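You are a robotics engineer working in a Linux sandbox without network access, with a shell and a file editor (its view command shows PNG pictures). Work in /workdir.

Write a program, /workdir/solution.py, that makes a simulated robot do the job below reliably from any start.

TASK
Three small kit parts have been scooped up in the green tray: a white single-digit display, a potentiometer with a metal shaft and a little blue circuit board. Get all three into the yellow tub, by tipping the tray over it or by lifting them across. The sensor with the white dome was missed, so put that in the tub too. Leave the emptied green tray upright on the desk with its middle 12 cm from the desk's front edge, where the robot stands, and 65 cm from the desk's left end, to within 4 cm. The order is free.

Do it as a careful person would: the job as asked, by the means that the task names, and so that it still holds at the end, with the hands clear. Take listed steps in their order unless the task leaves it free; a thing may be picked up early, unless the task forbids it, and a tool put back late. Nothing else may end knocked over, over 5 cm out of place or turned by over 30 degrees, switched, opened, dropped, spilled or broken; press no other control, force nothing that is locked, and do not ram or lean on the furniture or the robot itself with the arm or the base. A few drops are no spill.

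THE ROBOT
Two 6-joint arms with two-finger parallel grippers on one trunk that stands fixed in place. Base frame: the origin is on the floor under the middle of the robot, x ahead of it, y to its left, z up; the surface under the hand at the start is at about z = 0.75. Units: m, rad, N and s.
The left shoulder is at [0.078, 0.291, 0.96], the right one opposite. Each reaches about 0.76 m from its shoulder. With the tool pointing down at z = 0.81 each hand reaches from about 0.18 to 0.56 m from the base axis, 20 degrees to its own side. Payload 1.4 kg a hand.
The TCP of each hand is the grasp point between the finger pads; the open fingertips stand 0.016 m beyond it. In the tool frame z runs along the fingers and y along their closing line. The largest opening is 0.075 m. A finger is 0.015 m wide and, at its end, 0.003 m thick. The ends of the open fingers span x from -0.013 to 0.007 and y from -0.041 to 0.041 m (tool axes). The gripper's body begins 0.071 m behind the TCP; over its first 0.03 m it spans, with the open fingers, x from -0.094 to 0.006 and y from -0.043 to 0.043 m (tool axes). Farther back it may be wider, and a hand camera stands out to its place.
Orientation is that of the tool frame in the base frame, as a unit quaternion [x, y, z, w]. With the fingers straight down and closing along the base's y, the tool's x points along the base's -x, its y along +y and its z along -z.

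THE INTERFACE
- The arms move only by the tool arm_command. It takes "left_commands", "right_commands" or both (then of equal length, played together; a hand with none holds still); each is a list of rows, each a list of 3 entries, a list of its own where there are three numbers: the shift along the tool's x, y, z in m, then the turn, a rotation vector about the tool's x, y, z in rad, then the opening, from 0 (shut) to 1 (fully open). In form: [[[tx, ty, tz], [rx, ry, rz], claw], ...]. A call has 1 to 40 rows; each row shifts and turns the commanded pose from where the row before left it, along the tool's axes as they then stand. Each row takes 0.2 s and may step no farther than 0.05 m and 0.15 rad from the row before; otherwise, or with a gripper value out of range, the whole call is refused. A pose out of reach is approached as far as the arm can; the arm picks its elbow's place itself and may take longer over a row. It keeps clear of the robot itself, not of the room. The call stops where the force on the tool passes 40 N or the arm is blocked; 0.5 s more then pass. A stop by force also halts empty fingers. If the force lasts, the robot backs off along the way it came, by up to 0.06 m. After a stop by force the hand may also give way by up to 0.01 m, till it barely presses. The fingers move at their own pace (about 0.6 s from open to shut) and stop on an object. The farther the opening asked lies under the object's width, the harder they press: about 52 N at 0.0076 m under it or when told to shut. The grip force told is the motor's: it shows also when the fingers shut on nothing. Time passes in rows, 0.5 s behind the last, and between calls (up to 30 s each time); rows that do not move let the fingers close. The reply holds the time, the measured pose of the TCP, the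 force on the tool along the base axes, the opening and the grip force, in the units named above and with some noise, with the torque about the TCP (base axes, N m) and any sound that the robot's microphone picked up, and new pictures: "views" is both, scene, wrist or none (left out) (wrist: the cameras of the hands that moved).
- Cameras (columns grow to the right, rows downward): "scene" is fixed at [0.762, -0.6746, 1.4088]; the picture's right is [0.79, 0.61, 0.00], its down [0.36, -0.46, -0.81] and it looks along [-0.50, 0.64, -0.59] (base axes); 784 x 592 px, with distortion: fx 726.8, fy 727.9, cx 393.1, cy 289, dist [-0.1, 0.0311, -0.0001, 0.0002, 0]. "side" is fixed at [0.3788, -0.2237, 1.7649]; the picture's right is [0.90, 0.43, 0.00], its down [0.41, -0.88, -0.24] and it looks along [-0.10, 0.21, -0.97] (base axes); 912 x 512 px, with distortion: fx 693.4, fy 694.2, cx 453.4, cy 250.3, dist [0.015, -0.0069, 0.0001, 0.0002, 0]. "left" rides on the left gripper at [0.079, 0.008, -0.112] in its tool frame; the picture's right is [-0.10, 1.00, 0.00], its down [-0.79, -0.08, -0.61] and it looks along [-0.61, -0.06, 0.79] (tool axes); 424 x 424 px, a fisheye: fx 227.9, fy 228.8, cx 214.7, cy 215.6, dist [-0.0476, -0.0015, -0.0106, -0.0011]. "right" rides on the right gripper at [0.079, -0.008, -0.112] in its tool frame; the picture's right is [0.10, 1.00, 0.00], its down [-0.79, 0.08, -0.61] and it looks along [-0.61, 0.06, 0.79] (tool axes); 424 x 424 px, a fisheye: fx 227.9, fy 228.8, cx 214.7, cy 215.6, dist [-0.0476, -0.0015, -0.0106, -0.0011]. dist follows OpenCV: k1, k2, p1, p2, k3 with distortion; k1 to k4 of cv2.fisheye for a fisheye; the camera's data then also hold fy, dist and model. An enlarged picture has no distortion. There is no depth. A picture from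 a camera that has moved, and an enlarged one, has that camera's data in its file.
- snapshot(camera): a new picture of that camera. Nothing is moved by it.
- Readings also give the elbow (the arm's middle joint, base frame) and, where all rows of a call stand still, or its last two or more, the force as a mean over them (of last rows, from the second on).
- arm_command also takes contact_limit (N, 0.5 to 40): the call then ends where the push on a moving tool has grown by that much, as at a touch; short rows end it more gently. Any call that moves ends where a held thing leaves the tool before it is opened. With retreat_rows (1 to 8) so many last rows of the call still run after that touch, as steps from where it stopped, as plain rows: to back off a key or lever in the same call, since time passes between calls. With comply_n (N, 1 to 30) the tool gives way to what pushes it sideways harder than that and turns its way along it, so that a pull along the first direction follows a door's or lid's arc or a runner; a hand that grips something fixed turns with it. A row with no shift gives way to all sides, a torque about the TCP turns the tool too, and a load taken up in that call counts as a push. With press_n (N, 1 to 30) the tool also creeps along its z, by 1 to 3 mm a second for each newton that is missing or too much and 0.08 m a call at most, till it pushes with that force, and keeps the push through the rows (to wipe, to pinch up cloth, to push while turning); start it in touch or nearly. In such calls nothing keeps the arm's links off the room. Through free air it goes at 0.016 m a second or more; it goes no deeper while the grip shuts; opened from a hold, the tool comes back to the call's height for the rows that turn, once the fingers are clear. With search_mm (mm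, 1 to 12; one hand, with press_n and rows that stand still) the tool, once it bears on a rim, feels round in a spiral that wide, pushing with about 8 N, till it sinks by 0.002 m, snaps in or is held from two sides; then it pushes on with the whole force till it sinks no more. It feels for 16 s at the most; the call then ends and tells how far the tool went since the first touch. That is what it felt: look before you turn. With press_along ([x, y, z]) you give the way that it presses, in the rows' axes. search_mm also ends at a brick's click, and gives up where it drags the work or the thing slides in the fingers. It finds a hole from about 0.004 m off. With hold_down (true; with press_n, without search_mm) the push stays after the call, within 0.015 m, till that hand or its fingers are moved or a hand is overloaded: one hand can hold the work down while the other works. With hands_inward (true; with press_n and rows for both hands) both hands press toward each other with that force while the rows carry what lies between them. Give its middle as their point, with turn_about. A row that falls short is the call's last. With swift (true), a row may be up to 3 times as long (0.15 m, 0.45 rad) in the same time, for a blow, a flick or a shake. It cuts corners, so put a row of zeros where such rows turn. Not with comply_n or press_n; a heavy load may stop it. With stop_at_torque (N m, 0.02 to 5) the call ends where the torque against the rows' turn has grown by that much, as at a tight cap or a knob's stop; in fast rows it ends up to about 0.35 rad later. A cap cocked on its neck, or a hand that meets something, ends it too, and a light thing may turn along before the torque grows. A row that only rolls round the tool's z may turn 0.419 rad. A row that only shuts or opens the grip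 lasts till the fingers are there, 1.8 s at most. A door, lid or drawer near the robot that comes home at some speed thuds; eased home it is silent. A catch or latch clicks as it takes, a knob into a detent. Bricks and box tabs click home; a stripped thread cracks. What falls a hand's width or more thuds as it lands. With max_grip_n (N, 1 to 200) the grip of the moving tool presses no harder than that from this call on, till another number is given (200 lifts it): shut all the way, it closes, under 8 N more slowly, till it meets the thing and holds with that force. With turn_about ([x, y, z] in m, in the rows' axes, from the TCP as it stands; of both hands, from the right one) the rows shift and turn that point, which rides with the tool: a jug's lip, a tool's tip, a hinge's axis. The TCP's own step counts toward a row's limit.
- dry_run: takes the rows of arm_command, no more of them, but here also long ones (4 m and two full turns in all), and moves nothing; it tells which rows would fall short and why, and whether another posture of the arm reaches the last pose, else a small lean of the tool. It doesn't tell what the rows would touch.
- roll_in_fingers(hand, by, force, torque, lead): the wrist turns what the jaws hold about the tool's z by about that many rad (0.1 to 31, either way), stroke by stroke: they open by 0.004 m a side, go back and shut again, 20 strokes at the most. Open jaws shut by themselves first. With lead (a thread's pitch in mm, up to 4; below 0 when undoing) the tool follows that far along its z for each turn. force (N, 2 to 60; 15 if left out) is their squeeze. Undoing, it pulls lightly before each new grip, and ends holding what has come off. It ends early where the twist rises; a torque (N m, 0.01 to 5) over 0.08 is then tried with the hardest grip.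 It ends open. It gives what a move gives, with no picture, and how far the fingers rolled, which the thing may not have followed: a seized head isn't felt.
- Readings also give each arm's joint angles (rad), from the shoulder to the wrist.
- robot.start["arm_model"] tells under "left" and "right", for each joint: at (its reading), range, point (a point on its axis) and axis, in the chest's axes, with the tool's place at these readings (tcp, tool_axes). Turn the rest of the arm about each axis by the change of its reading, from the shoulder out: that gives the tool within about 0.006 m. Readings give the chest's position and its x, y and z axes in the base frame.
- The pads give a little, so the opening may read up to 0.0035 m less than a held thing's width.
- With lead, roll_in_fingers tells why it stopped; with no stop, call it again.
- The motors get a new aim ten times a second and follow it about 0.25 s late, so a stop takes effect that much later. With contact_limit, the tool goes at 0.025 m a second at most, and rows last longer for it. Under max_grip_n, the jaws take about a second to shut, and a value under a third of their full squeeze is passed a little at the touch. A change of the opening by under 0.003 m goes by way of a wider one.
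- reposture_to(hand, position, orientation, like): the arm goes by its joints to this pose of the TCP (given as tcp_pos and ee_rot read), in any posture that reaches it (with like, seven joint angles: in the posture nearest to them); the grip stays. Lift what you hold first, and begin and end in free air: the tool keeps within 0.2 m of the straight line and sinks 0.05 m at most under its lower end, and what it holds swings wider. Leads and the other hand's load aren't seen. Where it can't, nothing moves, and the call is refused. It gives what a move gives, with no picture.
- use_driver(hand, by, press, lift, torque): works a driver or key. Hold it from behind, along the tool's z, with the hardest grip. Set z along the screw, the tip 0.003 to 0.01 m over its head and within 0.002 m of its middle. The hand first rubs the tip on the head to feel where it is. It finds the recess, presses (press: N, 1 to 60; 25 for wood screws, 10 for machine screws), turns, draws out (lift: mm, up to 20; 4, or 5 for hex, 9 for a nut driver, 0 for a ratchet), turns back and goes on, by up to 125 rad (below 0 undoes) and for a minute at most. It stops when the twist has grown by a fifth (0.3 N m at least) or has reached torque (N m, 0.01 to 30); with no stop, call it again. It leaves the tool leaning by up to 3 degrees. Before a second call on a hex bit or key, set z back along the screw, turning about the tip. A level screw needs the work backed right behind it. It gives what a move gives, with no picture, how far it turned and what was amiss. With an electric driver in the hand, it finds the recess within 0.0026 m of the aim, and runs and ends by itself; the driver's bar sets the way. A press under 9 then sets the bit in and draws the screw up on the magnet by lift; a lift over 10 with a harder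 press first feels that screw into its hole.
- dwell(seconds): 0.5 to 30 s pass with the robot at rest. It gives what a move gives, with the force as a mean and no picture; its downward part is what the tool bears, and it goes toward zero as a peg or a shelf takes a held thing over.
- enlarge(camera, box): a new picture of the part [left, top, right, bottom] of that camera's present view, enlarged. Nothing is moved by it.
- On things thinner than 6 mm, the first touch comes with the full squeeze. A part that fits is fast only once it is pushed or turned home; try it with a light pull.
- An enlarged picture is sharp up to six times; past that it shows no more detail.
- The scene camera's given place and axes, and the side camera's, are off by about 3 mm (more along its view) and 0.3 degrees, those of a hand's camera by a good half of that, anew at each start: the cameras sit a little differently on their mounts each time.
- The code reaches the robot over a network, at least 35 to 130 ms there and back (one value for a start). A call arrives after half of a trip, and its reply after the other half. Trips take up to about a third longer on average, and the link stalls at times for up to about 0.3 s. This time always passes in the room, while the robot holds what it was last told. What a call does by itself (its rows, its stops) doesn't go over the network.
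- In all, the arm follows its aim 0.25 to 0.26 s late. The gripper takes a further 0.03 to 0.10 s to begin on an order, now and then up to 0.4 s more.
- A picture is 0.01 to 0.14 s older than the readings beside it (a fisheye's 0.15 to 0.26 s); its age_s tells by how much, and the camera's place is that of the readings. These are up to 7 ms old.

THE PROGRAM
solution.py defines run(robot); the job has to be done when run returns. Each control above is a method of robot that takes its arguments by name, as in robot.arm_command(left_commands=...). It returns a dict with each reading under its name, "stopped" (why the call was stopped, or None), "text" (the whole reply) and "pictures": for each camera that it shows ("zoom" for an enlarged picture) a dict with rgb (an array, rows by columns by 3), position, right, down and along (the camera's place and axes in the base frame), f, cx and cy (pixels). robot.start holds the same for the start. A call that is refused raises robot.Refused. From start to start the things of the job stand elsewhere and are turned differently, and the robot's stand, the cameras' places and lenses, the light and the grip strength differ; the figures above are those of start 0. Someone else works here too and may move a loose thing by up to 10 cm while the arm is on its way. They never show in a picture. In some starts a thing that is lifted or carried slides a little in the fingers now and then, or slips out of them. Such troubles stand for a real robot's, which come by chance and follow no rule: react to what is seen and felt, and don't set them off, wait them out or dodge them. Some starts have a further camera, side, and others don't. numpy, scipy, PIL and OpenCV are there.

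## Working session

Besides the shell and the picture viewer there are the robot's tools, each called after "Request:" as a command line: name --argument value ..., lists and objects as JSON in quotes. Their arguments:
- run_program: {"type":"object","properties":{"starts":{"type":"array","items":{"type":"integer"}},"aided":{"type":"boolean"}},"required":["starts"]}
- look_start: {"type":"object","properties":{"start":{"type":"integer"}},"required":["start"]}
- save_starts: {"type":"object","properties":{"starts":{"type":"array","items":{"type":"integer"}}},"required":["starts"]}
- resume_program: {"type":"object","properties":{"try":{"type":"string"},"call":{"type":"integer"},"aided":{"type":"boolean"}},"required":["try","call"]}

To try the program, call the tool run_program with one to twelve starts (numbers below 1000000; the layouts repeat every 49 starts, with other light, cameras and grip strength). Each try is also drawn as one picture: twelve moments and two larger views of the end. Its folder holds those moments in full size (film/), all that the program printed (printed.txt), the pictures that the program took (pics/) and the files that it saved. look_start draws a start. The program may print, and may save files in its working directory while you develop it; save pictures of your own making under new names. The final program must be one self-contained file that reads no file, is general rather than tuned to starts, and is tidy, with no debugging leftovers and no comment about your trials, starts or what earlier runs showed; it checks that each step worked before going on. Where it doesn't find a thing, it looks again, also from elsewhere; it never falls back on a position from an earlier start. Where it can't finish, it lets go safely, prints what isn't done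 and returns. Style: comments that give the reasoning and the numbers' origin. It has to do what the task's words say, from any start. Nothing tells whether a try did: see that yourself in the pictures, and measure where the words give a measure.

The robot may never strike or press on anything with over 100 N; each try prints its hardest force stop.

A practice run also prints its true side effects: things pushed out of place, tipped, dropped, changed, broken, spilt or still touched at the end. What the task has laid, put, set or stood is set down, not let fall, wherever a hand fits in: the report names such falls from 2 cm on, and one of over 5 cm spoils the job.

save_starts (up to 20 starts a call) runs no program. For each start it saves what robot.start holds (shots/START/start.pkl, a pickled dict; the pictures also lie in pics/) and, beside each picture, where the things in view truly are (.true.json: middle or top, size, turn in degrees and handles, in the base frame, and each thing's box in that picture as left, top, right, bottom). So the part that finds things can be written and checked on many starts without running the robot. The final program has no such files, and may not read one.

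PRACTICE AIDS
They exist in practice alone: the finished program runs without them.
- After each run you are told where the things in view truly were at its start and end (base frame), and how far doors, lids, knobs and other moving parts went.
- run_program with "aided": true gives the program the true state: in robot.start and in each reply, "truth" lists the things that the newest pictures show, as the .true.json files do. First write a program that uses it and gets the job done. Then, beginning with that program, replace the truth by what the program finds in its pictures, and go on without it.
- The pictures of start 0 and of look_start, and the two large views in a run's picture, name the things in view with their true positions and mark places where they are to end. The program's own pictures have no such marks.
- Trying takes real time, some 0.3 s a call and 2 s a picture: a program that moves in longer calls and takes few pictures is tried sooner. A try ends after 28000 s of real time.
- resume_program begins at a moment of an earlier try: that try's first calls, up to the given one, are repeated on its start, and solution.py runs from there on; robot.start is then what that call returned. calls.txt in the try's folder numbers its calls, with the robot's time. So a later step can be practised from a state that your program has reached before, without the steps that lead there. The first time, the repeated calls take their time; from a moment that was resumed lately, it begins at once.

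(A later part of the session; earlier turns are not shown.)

Request:
run_program --starts '[7,32,26,25]' --aided true

```text
start 7: the program ran to its end; ended at 69 s after 31 calls; force stops 1, the hardest at 40 N; side effects: none; picture: runs/019_start7/film.png
truly, at the start (base frame, m): motion sensor middle [0.719, -0.107, 0.764], turned -34.0 degrees; spent cell tub top [0.389, -0.068, 0.752], turned 174.0 degrees; motor driver board middle [0.537, 0.1, 0.76], turned -90.0 degrees; single-digit display middle [0.475, 0.097, 0.759], turned -90.0 degrees; potentiometer middle [0.506, 0.105, 0.762], turned -90.0 degrees; parts tray middle [0.492, 0.11, 0.763], turned 0.0 degrees; desk middle [0.75, -0.2, 0.375], turned -90.0 degrees; spent cell tub middle [0.389, -0.068, 0.775], turned 174.0 degrees; potentiometer shaft middle [0.518, 0.1, 0.762], turned to 0.0 degrees (shut 0.0, open 300.0); remote three key middle [0.611, -0.352, 0.759], slid to -0.0 (shut 0.0, open 0.0); remote six key middle [0.609, -0.342, 0.759], slid to -0.0 (shut 0.0, open 0.0); remote right key middle [0.615, -0.37, 0.759], slid to -0.0 (shut 0.0, open 0.0); remote nine key middle [0.606, -0.332, 0.759], slid to -0.0 (shut 0.0, open 0.0); remote hash key middle [0.604, -0.322, 0.759], slid to -0.0 (shut 0.0, open 0.0); remote down key middle [0.624, -0.359, 0.759], slid to -0.0 (shut 0.0, open 0.0); remote two key middle [0.621, -0.349, 0.759], slid to -0.0 (shut 0.0, open 0.0)
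truly, at the end (base frame, m): motion sensor middle [0.719, -0.107, 0.764], turned -34.0 degrees; spent cell tub top [0.389, -0.068, 0.752], turned 174.0 degrees; motor driver board middle [0.537, 0.1, 0.76], turned -90.0 degrees; single-digit display middle [0.475, 0.097, 0.759], turned -90.0 degrees; potentiometer middle [0.506, 0.105, 0.762], turned -90.0 degrees; parts tray middle [0.492, 0.11, 0.763], turned 0.0 degrees; desk middle [0.75, -0.2, 0.375], turned -90.0 degrees; breadboard middle [0.756, -0.306, 0.766], turned -7.0 degrees; zip bag with a motor middle [0.684, -0.337, 0.76], turned 0.0 degrees; breadboard middle [0.751, -0.304, 0.757], turned -34.0 degrees; zip bag with a servo middle [0.673, -0.268, 0.76], turned 0.0 degrees; barrel plug middle [0.77, -0.253, 0.757], turned -87.0 degrees; remote star key middle [0.626, -0.318, 0.759], slid to -0.0 (shut 0.0, open 0.0); remote seven key middle [0.628, -0.328, 0.759], slid to -0.0 (shut 0.0, open 0.0); remote four key middle [0.63, -0.338, 0.759], slid to -0.0 (shut 0.0, open 0.0); remote one key middle [0.633, -0.347, 0.759], slid to -0.0 (shut 0.0, open 0.0)
truly, parts that move: potentiometer shaft turns from 0 (shut) to 300 (open) degrees: 0 at the start, 0 to 0 on the way, 0 at the end; remote three key slides from 0 (shut) to 0 (open) mm: -0 at the start, -0 to -0 on the way, -0 at the end; remote six key slides from 0 (shut) to 0 (open) mm: -0 at the start, -0 to -0 on the way, -0 at the end; remote right key slides from 0 (shut) to 0 (open) mm: -0 at the start, -0 to -0 on the way, -0 at the end; remote nine key slides from 0 (shut) to 0 (open) mm: -0 at the start, -0 to -0 on the way, -0 at the end; remote hash key slides from 0 (shut) to 0 (open) mm: -0 at the start, -0 to -0 on the way, -0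 at the end; remote down key slides from 0 (shut) to 0 (open) mm: -0 at the start, -0 to -0 on the way, -0 at the end; remote two key slides from 0 (shut) to 0 (open) mm: -0 at the start, -0 to -0 on the way, -0 at the end
left 0.59:-6 0.39:+0 0.26:+4 0.22:+2 0.17:+6 0.16:-1 0.11:+6 0.07:-1
right 0.61:+1 0.44:-11 0.33:-8 0.29:-12 0.21:-9 0.21:-10 STOP

start 32: the program ran to its end; ended at 70 s after 34 calls; force stops 0; side effects: none; picture: runs/019_start32/film.png
truly, at the start (base frame, m): motion sensor middle [0.719, -0.107, 0.764], turned -34.0 degrees; spent cell tub top [0.459, -0.117, 0.752], turned 34.0 degrees; motor driver board middle [0.537, 0.1, 0.76], turned -90.0 degrees; single-digit display middle [0.475, 0.097, 0.759], turned -90.0 degrees; potentiometer middle [0.506, 0.105, 0.762], turned -90.0 degrees; parts tray middle [0.492, 0.11, 0.763], turned 0.0 degrees; desk middle [0.75, -0.2, 0.375], turned -90.0 degrees; potentiometer shaft middle [0.518, 0.1, 0.762], turned to 0.0 degrees (shut 0.0, open 300.0); spent cell tub middle [0.459, -0.117, 0.775], turned 34.0 degrees; remote three key middle [0.611, -0.352, 0.759], slid to -0.0 (shut 0.0, open 0.0); remote right key middle [0.615, -0.37, 0.759], slid to -0.0 (shut 0.0, open 0.0); remote six key middle [0.609, -0.342, 0.759], slid to -0.0 (shut 0.0, open 0.0); remote nine key middle [0.606, -0.332, 0.759], slid to -0.0 (shut 0.0, open 0.0); remote hash key middle [0.604, -0.322, 0.759], slid to -0.0 (shut 0.0, open 0.0); remote down key middle [0.624, -0.359, 0.759], slid to -0.0 (shut 0.0, open 0.0); remote two key middle [0.621, -0.349, 0.759], slid to -0.0 (shut 0.0, open 0.0)
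truly, at the end (base frame, m): motion sensor middle [0.719, -0.107, 0.764], turned -34.0 degrees; spent cell tub top [0.459, -0.117, 0.752], turned 34.0 degrees; motor driver board middle [0.537, 0.1, 0.76], turned -90.0 degrees; single-digit display middle [0.475, 0.097, 0.759], turned -90.0 degrees; potentiometer middle [0.506, 0.105, 0.762], turned -90.0 degrees; parts tray middle [0.492, 0.11, 0.763], turned 0.0 degrees; desk middle [0.75, -0.2, 0.375], turned -90.0 degrees; left kit box clip middle [0.657, 0.261, 0.766], turned to 80.0 degrees (shut 0.0, open 80.0); breadboard middle [0.756, -0.306, 0.766], turned -7.0 degrees; breadboard middle [0.751, -0.304, 0.757], turned -34.0 degrees; zip bag with a motor middle [0.684, -0.337, 0.76], turned 0.0 degrees; kit box lid middle [0.692, 0.164, 0.772], turned to 186.0 degrees (shut 0.0, open 186.0); zip bag with a servo middle [0.673, -0.268, 0.76], turned 0.0 degrees; barrel plug middle [0.77, -0.253, 0.757], turned -87.0 degrees; right key middle [0.844, -0.295, 0.779], slid to -0.0 (shut 0.0, open 0.004); number pad zero key middle [0.843, -0.333, 0.779], slid to -0.0 (shut 0.0, open 0.004)
truly, parts that move: potentiometer shaft turns from 0 (shut) to 300 (open) degrees: 0 at the start, 0 to 0 on the way, 0 at the end; remote three key slides from 0 (shut) to 0 (open) mm: -0 at the start, -0 to -0 on the way, -0 at the end; remote right key slides from 0 (shut) to 0 (open) mm: -0 at the start, -0 to -0 on the way, -0 at the end; remote six key slides from 0 (shut) to 0 (open) mm: -0 at the start, -0 to -0 on the way, -0 at the end; remote nine key slides from 0 (shut) to 0 (open) mm: -0 at the start, -0 to -0 on the way, -0 at the end; remote hash key slides from 0 (shut) to 0 (open) mm: -0 at the start,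 -0 to -0 on the way, -0 at the end; remote down key slides from 0 (shut) to 0 (open) mm: -0 at the start, -0 to -0 on the way, -0 at the end; remote two key slides from 0 (shut) to 0 (open) mm: -0 at the start, -0 to -0 on the way, -0 at the end
left 0.61:-9 0.43:-11 0.34:-11 0.25:+2 0.19:-9 0.17:-2 0.15:-1 0.13:-18
right 0.60:-6 0.41:-10 0.29:-4 0.24:-8 0.19:-7 0.14:-9 0.10:-3 0.10:-4

start 26: the program ran to its end; ended at 72 s after 34 calls; force stops 0; side effects: none; picture: runs/019_start26/film.png
truly, at the start (base frame, m): motion sensor middle [0.719, -0.057, 0.764], turned -34.0 degrees; spent cell tub top [0.468, -0.116, 0.752], turned 48.0 degrees; motor driver board middle [0.537, 0.15, 0.76], turned -90.0 degrees; single-digit display middle [0.475, 0.147, 0.759], turned -90.0 degrees; potentiometer middle [0.506, 0.155, 0.762], turned -90.0 degrees; parts tray middle [0.492, 0.16, 0.763], turned 0.0 degrees; desk middle [0.75, -0.15, 0.375], turned -90.0 degrees; potentiometer shaft middle [0.518, 0.15, 0.762], turned to 0.0 degrees (shut 0.0, open 300.0); remote three key middle [0.611, -0.302, 0.759], slid to -0.0 (shut 0.0, open 0.0); remote six key middle [0.609, -0.292, 0.759], slid to -0.0 (shut 0.0, open 0.0); remote nine key middle [0.606, -0.282, 0.759], slid to -0.0 (shut 0.0, open 0.0); remote hash key middle [0.604, -0.272, 0.759], slid to -0.0 (shut 0.0, open 0.0); spent cell tub middle [0.468, -0.116, 0.775], turned 48.0 degrees; fan rig switch middle [0.599, -0.62, 0.779], slid to 0.0 (shut 0.0, open 0.008); remote down key middle [0.624, -0.309, 0.759], slid to -0.0 (shut 0.0, open 0.0); remote two key middle [0.621, -0.299, 0.759], slid to -0.0 (shut 0.0, open 0.0)
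truly, at the end (base frame, m): motion sensor middle [0.719, -0.057, 0.764], turned -34.0 degrees; spent cell tub top [0.468, -0.116, 0.752], turned 48.0 degrees; motor driver board middle [0.537, 0.15, 0.76], turned -90.0 degrees; single-digit display middle [0.475, 0.147, 0.759], turned -90.0 degrees; potentiometer middle [0.506, 0.155, 0.762], turned -90.0 degrees; parts tray middle [0.492, 0.16, 0.763], turned 0.0 degrees; desk middle [0.75, -0.15, 0.375], turned -90.0 degrees; kit box lid middle [0.692, 0.214, 0.772], turned to 186.0 degrees (shut 0.0, open 186.0); breadboard middle [0.756, -0.256, 0.766], turned -7.0 degrees; zip bag with a motor middle [0.684, -0.287, 0.76], turned 0.0 degrees; breadboard middle [0.751, -0.254, 0.757], turned -34.0 degrees; number pad dot key middle [0.842, -0.312, 0.779], slid to -0.0 (shut 0.0, open 0.004); number pad zero key middle [0.843, -0.283, 0.779], slid to -0.0 (shut 0.0, open 0.004); number pad enter key middle [0.85, -0.331, 0.779], slid to -0.0 (shut 0.0, open 0.004); remote one key middle [0.633, -0.297, 0.759], slid to -0.0 (shut 0.0, open 0.0); remote four key middle [0.63, -0.288, 0.759], slid to -0.0 (shut 0.0, open 0.0)
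truly, parts that move: potentiometer shaft turns from 0 (shut) to 300 (open) degrees: 0 at the start, 0 to 0 on the way, 0 at the end; remote three key slides from 0 (shut) to 0 (open) mm: -0 at the start, -0 to -0 on the way, -0 at the end; remote six key slides from 0 (shut) to 0 (open) mm: -0 at the start, -0 to -0 on the way, -0 at the end; remote nine key slides from 0 (shut) to 0 (open) mm: -0 at the start, -0 to -0 on the way, -0 at the end; remote hash key slides from 0 (shut) to 0 (open) mm: -0 at the start, -0 to -0 on the way, -0 at the end; fan rig switch slides from 0 (shut) to 8 (open) mm: 0 at the start, 0 to 0 on the way, 0 at the end; remote down key slides from 0 (shut) to 0 (open) mm: -0 at the start, -0 to -0 on the way, -0 at the end; remote two key slides from 0 (shut) to 0 (open) mm: -0 at the start, -0 to -0 on the way, -0 at the end
left 0.61:-9 0.42:-8 0.29:-2 0.25:-8 0.20:-8 0.15:-5 0.10:-4 0.10:-0
right 0.61:-6 0.42:-8 0.35:-8 0.28:-8 0.26:-6 0.17:-5 0.17:-1 0.17:-0

start 25: the program ran to its end; ended at 66 s after 31 calls; force stops 1, the hardest at 40 N; side effects: none; picture: runs/019_start25/film.png
truly, at the start (base frame, m): motion sensor middle [0.719, -0.007, 0.764], turned -34.0 degrees; spent cell tub top [0.453, -0.044, 0.752], turned -51.0 degrees; motor driver board middle [0.537, 0.2, 0.76], turned -90.0 degrees; single-digit display middle [0.475, 0.197, 0.759], turned -90.0 degrees; potentiometer middle [0.506, 0.205, 0.762], turned -90.0 degrees; parts tray middle [0.493, 0.21, 0.763], turned 0.0 degrees; desk middle [0.75, -0.1, 0.375], turned -90.0 degrees; potentiometer shaft middle [0.518, 0.2, 0.762], turned to 0.0 degrees (shut 0.0, open 300.0); spent cell tub middle [0.453, -0.044, 0.775],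 turned -51.0 degrees; fan rig switch middle [0.599, -0.57, 0.779], slid to 0.0 (shut 0.0, open 0.008); fresh alkaline cell middle [0.657, -0.39, 0.761], turned -90.0 degrees; sleeved remote control middle [0.62, -0.244, 0.756], turned -168.0 degrees; left kit box clip middle [0.657, 0.361, 0.766], turned to 80.0 degrees (shut 0.0, open 80.0); jumper wire middle [0.634, 0.071, 0.755], turned 0.0 degrees; jumper wire middle [0.638, 0.074, 0.755], turned 0.0 degrees; fresh alkaline cell middle [0.674, -0.39, 0.761], turned -90.0 degrees
truly, at the end (base frame, m): motion sensor middle [0.719, -0.007, 0.764], turned -34.0 degrees; spent cell tub top [0.453, -0.044, 0.752], turned -51.0 degrees; motor driver board middle [0.537, 0.2, 0.76], turned -90.0 degrees; single-digit display middle [0.475, 0.197, 0.759], turned -90.0 degrees; potentiometer middle [0.506, 0.205, 0.762], turned -90.0 degrees; parts tray middle [0.493, 0.21, 0.763], turned 0.0 degrees; desk middle [0.75, -0.1, 0.375], turned -90.0 degrees; zip bag with a motor middle [0.684, -0.237, 0.76], turned 0.0 degrees; remote left key middle [0.637, -0.267, 0.759], slid to -0.0 (shut 0.0, open 0.0); remote up key middle [0.629, -0.278, 0.759], slid to -0.0 (shut 0.0, open 0.0); fresh alkaline cell middle [0.708, -0.39, 0.761], turned -90.0 degrees; fresh alkaline cell middle [0.691, -0.39, 0.761], turned -90.0 degrees; remote ok key middle [0.626, -0.268, 0.759], slid to -0.0 (shut 0.0, open 0.0); fresh alkaline cell middle [0.725, -0.39, 0.761], turned -90.0 degrees; fresh alkaline cell middle [0.674, -0.39, 0.761], turned -90.0 degrees; remote one key middle [0.633, -0.248, 0.759], slid to -0.0 (shut 0.0, open 0.0)
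truly, parts that move: potentiometer shaft turns from 0 (shut) to 300 (open) degrees: 0 at the start, 0 to 0 on the way, 0 at the end; fan rig switch slides from 0 (shut) to 8 (open) mm: 0 at the start, 0 to 0 on the way, 0 at the end; left kit box clip turns from 0 (shut) to 80 (open) degrees: 80 at the start, 80 to 80 on the way, 80 at the end; speed knob turns from 0 (shut) to 270 (open) degrees: 0 at the start, 0 to 0 on the way, 0 at the end; kit box lid turns from 0 (shut) to 186 (open) degrees: 186 at the start, 186 to 186 on the way, 186 at the end; right kit box clip turns from 0 (shut) to 80 (open) degrees: 80 at the start, 80 to 80 on the way, 80 at the end; ctrl key slides from 0 (shut) to 4 (open) mm: -0 at the start, -0 to -0 on the way, -0 at the end; fn key slides from 0 (shut) to 4 (open) mm: -0 at the start, -0 to -0 on the way, -0 at the end
left 0.61:-10 0.40:-6 0.31:-7 0.24:-7 0.17:+1 0.14:-2 0.14:-1 0.10:-3
right 0.60:-8 0.43:-11 0.33:-12 0.28:-11 0.21:-9 0.16:+8 STOP
```

```bash
cd /workdir; ls; ls src dev runs; wc -l src/*.py; cat src/a_geom.py
```

```text
dev
pics
runs
shots
solution.py
src
start0
dev:
__pycache__
arm0.py
c_bins_old.py
c_sensor_old.py
cal.pkl
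cam.py
data.py
kin.py
lst.py
mont.py
mv.py
notes.txt
oracle.py
p1.py
p2.py
proto.py
res.py
sens.py
sh.py
spy.py
t1.py
t10.py
t11.py
t12.py
t13.py
t14.py
t15.py
t16.py
t17.py
t2.py
t20.py
t21.py
t22.py
t23.py
t24.py
t25.py
t26.py
t27.py
t28.py
t29.py
t3.py
t30.py
t31.py
t32.py
t33.py
t34.py
t35.py
t36.py
t4.py
t5.py
t6.py
t7.py
t8.py
t9.py
watch.py
zm.py

runs:
004_start0
005_start0
005_start7
006_start0
007_start0
008_start14
008_start8
009_start0
009_start3
009_start5
010_start0
010_start6
010_start8
011_start0
011_start3
011_start6
012_start0
012_start8
013_start0
013_start8
014_start1
014_start11
014_start23
014_start7
014_start8
015_start23
016_start11
016_start23
016_start7
016_start8
017_start7
018_start7
019_start25
019_start26
019_start32
019_start7

src:
__pycache__
a_geom.py
b_arm.py
c_bins.py
c_desk.py
c_sensor.py
d_plan.py
f_job.py
  219 src/a_geom.py
  309 src/b_arm.py
  147 src/c_bins.py
   91 src/c_desk.py
  156 src/c_sensor.py
  220 src/d_plan.py
  345 src/f_job.py
 1487 total
from collections import namedtuple
from contextlib import suppress
from copy import copy
from functools import cached_property

import cv2
import numpy as np
from scipy import ndimage
from scipy.optimize import least_squares
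from scipy.spatial import cKDTree
from scipy.spatial.transform import Rotation

DESK = 0.75
UP = np.array([0.0, 0.0, 1.0])


# ---------------------------------------------------------------- geometry

def rot(vector):
    """Rotation matrix (or a stack of them) from a rotation vector."""
    return Rotation.from_rotvec(vector).as_matrix()


def rotvec(matrix):
    return Rotation.from_matrix(matrix).as_rotvec()


def heading(angle):
    """Level unit vector (or a stack of them) at this angle from the base's x."""
    return np.stack([np.cos(angle), np.sin(angle), np.zeros_like(angle)], -1)


def wrap(angle, period=2 * np.pi):
    return (angle + period / 2) % period - period / 2


def dot(a, b):
    return np.sum(a * b, -1)


def unit(vectors):
    return vectors / (np.linalg.norm(vectors, axis=-1, keepdims=True) + 1e-12)


def degrees(first, last, step):
    return np.radians(np.arange(first, last + 0.01, step))


def climb(score, start, spread, rounds=5, count=300):
    """The best place for a score that has no usable slope: sample round the start, then
    ever more closely round the best tenth. `spread` has one direction in each row."""
    random = np.random.default_rng(0)
    middle, scatter = np.asarray(start, float), spread.T @ spread
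    for _ in range(rounds):
        trials = np.vstack([middle, random.multivariate_normal(middle, scatter, count)])
        values = score(trials)
        best = trials[np.argsort(-values)[:count // 10]]
        middle, scatter = best[:count // 30].mean(0), np.cov(best.T) + 0.05 * scatter
    return best[0], values.max()


def grid(*axes):
    """All combinations of the given values, one flat array for each axis."""
    return [values.ravel() for values in np.meshgrid(*axes, indexing='ij')]


def tool_axes(yaw, tilt=0.0, roll=0.0):
    """The tool pointing down, leant by `tilt` so that its tips point toward the
    heading `yaw`, then rolled about its fingers. With no roll the closing line is
    level and the camera trails behind the heading."""
    angles = np.stack(np.broadcast_arrays(yaw, np.pi - np.asarray(tilt), roll), -1)
    return Rotation.from_euler('ZYZ', angles).as_matrix()


class View:
    """A picture together with the model of the camera that took it."""

    def __init__(self, picture):
        self.rgb = picture['rgb']
        self.position = np.array(picture['position'], float)
        u, _, vt = np.linalg.svd([picture['right'], picture['down'], picture['along']])
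        self.axes = u @ vt
        self.focal = np.array([picture['f'], picture.get('fy', picture['f'])])
        self.centre = np.array([picture['cx'], picture['cy']])
        self.fisheye = picture.get('model') == 'fisheye'
        k = list(picture.get('dist', np.zeros(5)))
        # The tangential terms (0.0002 at most) move no pixel by more than 0.2.
        radial = k[:4] if self.fisheye else [k[0], k[1], k[4]]
        self.lens = np.poly1d(radial[::-1] + [1.0])
        self.size = np.array(self.rgb.shape[1::-1])
        self.hand = np.zeros(self.rgb.shape[:2], np.float32)

    def project(self, points):
        """Pixels of base-frame points; far outside the picture for unseen ones."""
        local = (np.asarray(points) - self.position) @ self.axes.T
        sideways = np.hypot(local[..., 0], local[..., 1]) + 1e-12
        angle = np.arctan2(sideways, local[..., 2])
        radius = angle if self.fisheye else np.tan(np.minimum(angle, 1.4))
        scale = radius * self.lens(radius ** 2) / sideways
        pixels = self.centre + self.focal * local[..., :2] * scale[..., None]
        # The fisheye's image circle ends near 1.03 rad from its axis.
        return np.where((angle < (1.03 if self.fisheye else 1.4))[..., None], pixels, -1e4)

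    def rays(self, pixels):
        flat = (np.asarray(pixels, float) - self.centre) / self.focal
        bent = np.linalg.norm(flat, axis=-1, keepdims=True) + 1e-12
        radius = bent
        for _ in range(8):
            radius = bent / self.lens(radius ** 2)
        angle = radius if self.fisheye else np.arctan(radius)
        return np.concatenate([flat / bent * np.sin(angle), np.cos(angle)], -1) @ self.axes

    def on_plane(self, pixels, z):
        """Where the pixels' rays meet the level plane at height z."""
        rays = self.rays(pixels)
        return self.position + rays * (z - self.position[2]) / np.minimum(rays[..., 2:], -0.02)

    def shows(self, points):
        """Whether points are in the picture and not behind the camera's own hand."""
        return self.sample(self.hand, points, outside=1.0) < 0.1

    def sample(self, image, points, outside=0.0):
        """Values of an image of this view's size where the points appear in it."""
        pixels = self.project(points)
        return ndimage.map_coordinates(image, [pixels[..., 1], pixels[..., 0]], np.float32,
                                       order=1, cval=outside)

    def box_around(self, point, radius):
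        """The part of the picture that holds a ball of this radius."""
        ball = point + radius * np.vstack([self.axes, -self.axes])
        pixels = self.project(ball[self.project(ball)[:, 0] > -1e3])
        if len(pixels) < 3:
            return None
        low = np.clip(pixels.min(0), 0, self.size).astype(int)
        high = np.clip(pixels.max(0), 0, self.size).astype(int)
        return [*low.tolist(), *high.tolist()] if min(high - low) >= 12 else None

    def move(self, turn, shift, pivot):
        """Turn the camera about a pivot and shift it, to correct its given place."""
        self.position = pivot + turn @ (self.position - pivot) + shift
        self.axes = self.axes @ turn.T

    @cached_property
    def colours(self):
        return Colours(self.rgb)


def take_picture(robot, camera, box=None):
    if box:
        return View(robot.enlarge(camera=camera, box=box)['pictures']['zoom'])
    return View(robot.snapshot(camera=camera)['pictures'][camera])


class Colours:
    """A picture's colours as logarithmic ratios, which shade leaves almost alone."""

    def __init__(self, rgb):
        # The small offset keeps the grain of black pixels from counting as colour.
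        self.rgb = cv2.GaussianBlur(rgb, (0, 0), 0.8).astype(np.float32) + 2
        red, green, blue = np.moveaxis(self.rgb, -1, 0)
        self.light = self.rgb.max(-1)
        self.shade = np.log(self.rgb.mean(-1) + 6)
        self.red, self.blue = np.log(red / green), np.log(blue / green)
        # (red, blue) is near (-0.3, -0.4) on the tray, (0.4, -1 or less) on the tub,
        # (0.3, -0.4) on wood and (0.05, -0.1) on grey things, each give or take 0.1.
        # The limits lie between these.
        lit = self.light > 14
        self.green = lit & (self.red < -0.12) & (self.blue < -0.18)
        self.yellow = lit & (self.red > 0.15) & (self.blue < -0.72)
        self.wood = lit & (self.red > 0.17) & (self.blue < -0.2) & ~self.yellow
        self.grey = (abs(self.red - 0.04) < 0.12) & (abs(self.blue + 0.08) < 0.2)


class Chart:
    """A level grid of square cells on which pictures are laid out as a plan."""

    def __init__(self, middle, half, cell):
        self.cell = cell
        self.corner = np.asarray(middle)[:2] - half
        counts = np.round(2 * np.broadcast_to(half, 2) / cell).astype(int) + 1
        self.xy = self.corner + cell * np.moveaxis(np.indices(counts), 0, -1)

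    def at(self, z):
        return np.concatenate([self.xy, np.full_like(self.xy[..., :1], z)], -1)

    def index(self, points):
        return (np.asarray(points)[..., :2] - self.corner) / self.cell

    def read(self, plan, points, outside=0.0):
        return ndimage.map_coordinates(plan, np.moveaxis(self.index(points), -1, 0), np.float32,
                                       order=1, cval=outside)

    def disc(self, radius):
        size = 2 * int(round(radius / self.cell)) + 1
        return cv2.getStructuringElement(cv2.MORPH_ELLIPSE, (size, size))

    def grow(self, mask, radius):
        """A mask widened by `radius`, or narrowed if that is negative."""
        change = cv2.dilate if radius > 0 else cv2.erode
        return change(mask.astype(np.uint8), self.disc(abs(radius))) > 0

    def depth(self, mask):
        """How far each cell lies within the mask."""
        return self.cell * cv2.distanceTransform(mask.astype(np.uint8), cv2.DIST_L2, 5)

    def peaks(self, plan, apart, count):
        """The highest local maxima, as (value, place)."""
        top = (plan == cv2.dilate(plan, self.disc(apart))) & (plan > 0)
        found = []
        for value, place in sorted(zip(plan[top], self.xy[top]), key=lambda peak: -peak[0]):
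            if all(np.linalg.norm(place - other) > apart for _, other in found):
                found.append((value, place))
            if len(found) == count:
                break
        return found


# All of the desk that either hand can reach, with a margin.
WORKSPACE = Chart((0.48, -0.05), np.array([0.40, 0.75]), 0.003)
```

```bash
cd /workdir; cat src/b_arm.py
```

```text
from a_geom import *


# ---------------------------------------------------------------- arms

# A finger's outline, measured from pictures of it: along the tool's z, where its slanted
# edge lies in x and how thick it is. Its straight edge runs along x = 0.006.
STATIONS = [-0.060, -0.050, -0.035, 0.0, 0.0145]
SLANTED_EDGE = [-0.095, -0.090, -0.055, -0.018, -0.006]
THICKNESS = [0.025, 0.021, 0.017, 0.006, 0.003]


class Trouble(Exception):
    """A step did not work; the job looks again and tries anew."""


class Chain:
    """One arm's kinematics in closed form, from the model that the robot gives.

    The joints are a swivel, three parallel ones (shoulder, elbow, wrist pitch), the
    wrist's yaw and the tool's roll; the third of the seven readings never changes.
    """

    JOINTS = [0, 1, 3, 4, 5, 6]

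    def __init__(self, model, chest):
        self.at = np.array(model['at'])[self.JOINTS]
        self.low, self.high = np.array(model['range'])[self.JOINTS].T
        self.points = np.array(model['point'])[self.JOINTS] + chest
        self.axes = np.array(model['axis'])[self.JOINTS]
        self.axes /= np.linalg.norm(self.axes, axis=1, keepdims=True)
        self.tcp = np.array(model['tcp']) + chest
        self.tool = Rotation.from_matrix(np.transpose(model['tool_axes'])).as_matrix()
        self.base, self.shoulder, elbow, pitch, yaw, roll = self.points
        along = self.tool[:, 2]
        wrist = roll + along * dot(yaw - roll, along)
        self.wrist_to_tcp = (self.tcp - wrist) @ self.tool
        self.upper, self.fore, self.neck = np.linalg.norm(
            [elbow - self.shoulder, pitch - elbow, wrist - pitch], axis=1)
        self.zero = self._angles(self.tcp, self.tool)
        side = np.cross(UP, heading(self.zero[0]))
        natural = [UP, side, side, side, np.cross(wrist - pitch, side), along]
        self.signs = np.sign(dot(self.axes, np.array(natural)))
        # The elbow is kept short of straight, where it could flip over.
        self.low[2] = self.at[2] - self.zero[2] + 0.06

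    def _angles(self, place, axes):
        wrist = place - axes @ self.wrist_to_tcp - self.base
        swivel = np.arctan2(wrist[..., 1], wrist[..., 0])
        outward, along = heading(swivel), axes[..., 2]
        side = np.cross(UP, outward)
        pitch = np.arctan2(dot(along, outward), along[..., 2]) % (2 * np.pi)
        neck = outward * np.sin(pitch)[..., None] + UP * np.cos(pitch)[..., None]
        joint, shoulder = wrist - self.neck * neck, self.shoulder - self.base
        out = dot(joint, outward) - np.hypot(*shoulder[:2])
        up = joint[..., 2] - shoulder[2]
        cosine = ((out ** 2 + up ** 2 - self.upper ** 2 - self.fore ** 2)
                  / (2 * self.upper * self.fore))
        bend = np.arccos(np.clip(cosine, -1, 1))
        lean = np.arctan2(out, up) - np.arctan2(self.fore * np.sin(bend),
                                                self.upper + self.fore * np.cos(bend))
        across = np.cross(side, neck)
        yaw = np.arcsin(np.clip(dot(along, side), -1, 1))
        roll = np.arctan2(dot(np.cross(across, axes[..., 0]), along), dot(across, axes[..., 0]))
        return np.stack([swivel, lean, bend, pitch - lean - bend, yaw, roll], -1)

    def inverse(self, place, axes):
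        """Joint angles for tool poses; a pose too far away gets a straight elbow."""
        middle = (self.low + self.high) / 2
        return middle + wrap(self.at + self.signs * (self._angles(place, axes) - self.zero) - middle)

    def forward(self, joints):
        place, axes = self.tcp, self.tool
        for index in reversed(range(6)):
            turn = rot(np.multiply.outer(joints[..., index] - self.at[index], self.axes[index]))
            place = self.points[index] + dot(turn, (place - self.points[index])[..., None, :])
            axes = turn @ axes
        return place, axes


class Arm:
    """Moves one hand in true coordinates, in spite of friction and of wrong readings."""

    FULL_OPENING = 0.075
    # Friction holds each joint this far (rad) behind its aim, as aims and readings show.
    FRICTION = np.array([0.003, 0.011, 0.005, 0.005, 0.0045, 0.0045])
    # The readings err by an offset in each joint and a shift of the whole arm. These are
    # the likely sizes, which make up the 2 to 6 degrees that a hand is said to be off.
    LIKELY_ERROR = np.r_[np.radians([1.2, 1.2, 1.2, 3.5, 3.5, 4.0]), 0.010, 0.010, 0.010]
    # A fingertip's outline as its camera sees it: tool axes, y from the face of the pad.
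    TIP_OUTLINE = np.array([(-19.1, 0, -1.4), (-5.6, 0, 14.2), (5.7, 0, 14.1),
                            (5.9, 2.4, 14.6), (4.6, 6.4, -1.4)]) / 1000

    def __init__(self, robot, side):
        self.robot, self.side = robot, side
        self.outward = 1 if side == 'left' else -1
        self.reading = robot.start
        self.chain = Chain(robot.start['arm_model'][side], robot.start['chest position'])
        self.error, self.sightings = np.zeros(9), []
        self.aim = self.joints
        self.bias, self.sense = np.zeros(6), np.zeros(6)
        self.opening = self.width
        self.eye = View(robot.start['pictures'][side])
        place, axes = self.read_pose
        self.eye.move(axes.T, -place, place)
        self.eye_error = np.zeros(3)

    @property
    def read_pose(self):
        return (np.array(self.reading[f'{self.side}_tcp_pos']),
                Rotation.from_quat(self.reading[f'{self.side}_ee_rot']).as_matrix())

    @property
    def joints(self):
        return np.array(self.reading[f'{self.side}_joint angles'])[Chain.JOINTS]

    @property
    def width(self):
        return self.reading[f'{self.side}_width']

    @property
    def pose(self):
        """Where the tool truly is, as far as the error has been learnt."""
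        place, axes = self.read_pose
        turn, shift = self._correction(self.joints, self.error)
        return place + shift, turn @ axes

    def bearing(self, point):
        return np.arctan2(point[1] - self.chain.base[1], point[0] - self.chain.base[0])

    def span(self, point):
        return np.linalg.norm((point - self.chain.base)[:2])

    def _correction(self, joints, error):
        (read_place, place), (read_axes, axes) = self.chain.forward(
            np.array([joints, joints + error[:6]]))
        return axes @ read_axes.T, place + error[6:] - read_place

    def learn(self, turn, shift, doubt):
        """Take in that the tool truly lies turned and shifted by this much from `pose`."""
        known_turn, known_shift = self._correction(self.joints, self.error)
        self.sightings.append((self.joints, turn @ known_turn, known_shift + shift, doubt))

        def misfit(error):
            parts = [error / self.LIKELY_ERROR]
            for joints, seen_turn, seen_shift, sigma in self.sightings:
                model_turn, model_shift = self._correction(joints, error)
                parts.append(np.r_[rotvec(model_turn @ seen_turn.T),
                                   model_shift - seen_shift] / sigma)
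            return np.concatenate(parts)

        self.error = least_squares(misfit, self.error, x_scale=self.LIKELY_ERROR, max_nfev=4).x

    def solve(self, place, axes, spare=0.09):
        """Joint readings for true poses, and whether each joint has `spare` rad left."""
        joints = self.chain.inverse(place - self.error[6:], axes) - self.error[:6]
        room = np.minimum(joints - self.chain.low, self.chain.high - joints).min(-1)
        return np.clip(joints, self.chain.low, self.chain.high), room > spare

    def poses(self, joints):
        place, axes = self.chain.forward(joints + self.error[:6])
        return place + self.error[6:], axes

    def _send(self, aims, **options):
        """Command these joint angles, one row each."""
        aims = np.clip(aims, self.chain.low + 0.01, self.chain.high - 0.01)
        for first in range(0, len(aims), 40):
            places, axes = self.chain.forward(np.vstack([self.aim, aims[first:first + 40]]))
            rows = [[((places[k + 1] - places[k]) @ axes[k]).tolist(),
                     rotvec(axes[k].T @ axes[k + 1]).tolist(),
                     min(self.opening / self.FULL_OPENING, 1.0)] for k in range(len(places) - 1)]
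            self.reading = self.robot.arm_command(**{f'{self.side}_commands': rows}, **options)
            self.aim = aims[first + len(rows) - 1]
            fell_short = any('out of reach' in key for key in self.reading)
            if self.reading['stopped'] or fell_short:
                # The robot has dropped the rest of its aim, so start afresh from the reading.
                self.aim, self.bias, self.sense = self.joints, np.zeros(6), np.zeros(6)
            if self.reading['stopped']:
                raise Trouble(f"the {self.side} arm was stopped: {self.reading['stopped']}")

    def follow(self, path, speed=0.18):
        """Go along a path of joint angles, gently at both ends, leading each joint by
        its friction. `speed` is the top speed in m/s; 1 rad of turning counts as 0.3 m."""
        places, axes = self.chain.forward(path)
        turns = np.linalg.norm(rotvec(np.swapaxes(axes[:-1], 1, 2) @ axes[1:]), axis=1)
        steps = np.maximum(np.linalg.norm(np.diff(places, axis=0), axis=1), 0.3 * turns)
        covered = np.r_[0, np.cumsum(steps + 1e-9)]
        marks = [0.0]
        while marks[-1] < covered[-1]:
            to_end = min(marks[-1], covered[-1] - marks[-1])
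            marks.append(marks[-1] + min(0.2 * speed, 0.003 + 0.6 * to_end))
        targets = np.stack([np.interp(marks, covered, column) for column in path.T], -1)
        aims = [self.aim]
        for change, target in zip(np.diff(targets, axis=0), targets[1:]):
            self.sense = np.clip(self.sense + change / 0.002, -1, 1)
            aims += self._steps(aims[-1], target + self.bias + self.sense * self.FRICTION)
        self._send(aims[1:])

    def _steps(self, first, last):
        """Rows from one aim to the next, within a row's limits of 0.05 m and 0.15 rad."""
        places, axes = self.chain.forward(np.array([first, last]))
        size = max(np.linalg.norm(places[1] - places[0]) / 0.045,
                   np.linalg.norm(rotvec(axes[0].T @ axes[1])) / 0.135)
        return list(np.linspace(first, last, int(size) + 2)[1:])

    def way(self, first, last):
        """Joint angles from one posture to another: with the tool on a straight line
        where all of that is in reach, and otherwise joint by joint."""
        places, axes = self.poses(np.array([first, last]))
        turn = rotvec(axes[0].T @ axes[1])
        length = max(np.linalg.norm(places[1] - places[0]), 0.3 * abs(last - first).max())
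        shares = np.linspace(0, 1, int(length / 0.006) + 3)[:, None]
        path, reached = self.solve(places[0] + shares * (places[1] - places[0]),
                                   axes[0] @ rot(shares * turn), spare=0.0)
        if reached[1:-1].all() and abs(np.diff(path, axis=0)).max() < 0.25:
            return path
        return first + shares * (last - first)

    def glide(self, place, axes, speed=0.06):
        self.follow(self.way(self.joints, self.solve(place, axes)[0]), speed)

    def settle(self, place, axes, within=0.0015, tries=4):
        """Work off what friction and sag have left; tells how far off the tool still is."""
        target = self.solve(place, axes)[0]
        for _ in range(tries):
            if np.linalg.norm(self.pose[0] - place) < within:
                break
            missing = target - self.joints
            # A joint that must turn back first has to cross its band of friction.
            sense = np.where(abs(missing) > 0.0015, 0.7 * np.sign(missing), self.sense)
            sense = np.where(sense * self.sense > 0, self.sense, sense)
            self.bias = np.clip(self.bias + 0.7 * missing * (sense == self.sense), -0.03, 0.03)
            self.sense = sense
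            self._send(self._steps(self.aim, target + self.bias + sense * self.FRICTION))
        return np.linalg.norm(self.pose[0] - place)

    def fingers(self, opening, **options):
        """Open or shut; five rows of 0.2 s cover the jaws' delay and their travel."""
        self.opening = opening
        # A thing that shifts between the closing jaws stops the call, but not the jaws.
        for _ in range(3):
            with suppress(Trouble):
                self._send([self.aim] * 5, **options)
                break
        return self.width

    def camera(self, place, axes):
        """The hand camera's model for a pose of the tool."""
        view = copy(self.eye)
        view.move(axes, place, np.zeros(3))
        return view

    def look(self, point=None, radius=None):
        """A picture from the hand: the whole view, or enlarged round a point."""
        # A picture is up to 0.26 s old, so the arm first rests for longer than that.
        self.reading = self.robot.dwell(seconds=0.5)
        box = None if point is None else self.camera(*self.pose).box_around(point, radius)
        view = take_picture(self.robot, self.side, box)
        turn, shift = self._correction(self.joints, self.error)
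        view.move(turn, shift + self.pose[1] @ self.eye_error, self.read_pose[0])
        view.hand = self._shadow(view)
        return view

    def _shadow(self, view):
        """The pixels in which the hand itself shows, with 2 mm to spare."""
        place, axes = self.pose
        rays = view.rays(np.moveaxis(np.indices(view.size[::-1] // 2)[::-1], 0, -1) * 2) @ axes
        eye = (view.position - place) @ axes
        hand = rays[..., 2] < 0.05
        for z in np.linspace(-0.1, 0.016, 40):
            x, y, _ = np.moveaxis(eye + rays * (z - eye[2]) / np.maximum(rays[..., 2:], 0.05), -1, 0)
            if z < STATIONS[0]:
                hand |= (x < 0.016) & (abs(y) < 0.055)
            else:
                hand |= ((x < 0.008) & (x > np.interp(z, STATIONS, SLANTED_EDGE) - 0.002)
                         & (abs(y) > self.width / 2 - 0.002)
                         & (abs(y) < self.width / 2 + np.interp(z, STATIONS, THICKNESS) + 0.002))
        return cv2.resize(np.float32(hand), view.size)

    def check_eye(self):
        """The camera sits up to 5 mm off its given place on the hand. Where the open
        fingertips show in its picture tells by how much."""
        place, axes = self.pose
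        view = self.look(place + 0.012 * axes[:, 2], 0.048)
        view.move(axes.T, -place, place)
        light = ndimage.gaussian_filter(np.log(view.rgb.mean(-1) + 8), 0.5)
        shares = np.linspace(0.04, 0.96, 12)[:, None, None]
        edges = np.diff(self.TIP_OUTLINE, axis=0)
        points = (self.TIP_OUTLINE[:-1] + shares * edges + [0, self.width / 2, 0]).reshape(-1, 3)
        points, edges = (np.vstack([one, one * [1, -1, 1]])
                         for one in (points, np.tile(edges, (len(shares), 1))))
        normals = np.cross(edges, points - view.position)
        normals /= np.linalg.norm(normals, axis=1, keepdims=True)
        # Along the line of sight a shift shows less, so the steps are longer that way.
        sight = points.mean(0) - view.position
        sight /= np.linalg.norm(sight)
        directions = np.array([np.cross([0, 1, 0], sight), [0, 1, 0], 2 * sight])
        shift = np.zeros(3)
        for step, count in ((0.0008, 7), (0.0002, 4)):
            steps = step * np.arange(-count, count + 1)
            shifts = shift + np.stack(grid(steps, steps, steps[2:-2]), -1) @ directions
            inside, outside = (view.sample(light, points - shifts[:, None] + side * normals)
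                               for side in (-0.0005, 0.0005))
            contrast = np.tanh(2 * abs(inside - outside)).mean(1)
            shift = shifts[contrast.argmax()]
        if contrast.max() > 0.45:
            self.eye_error = self.eye_error + shift
            self.eye.position = view.position + shift
        return contrast.max() > 0.45
```

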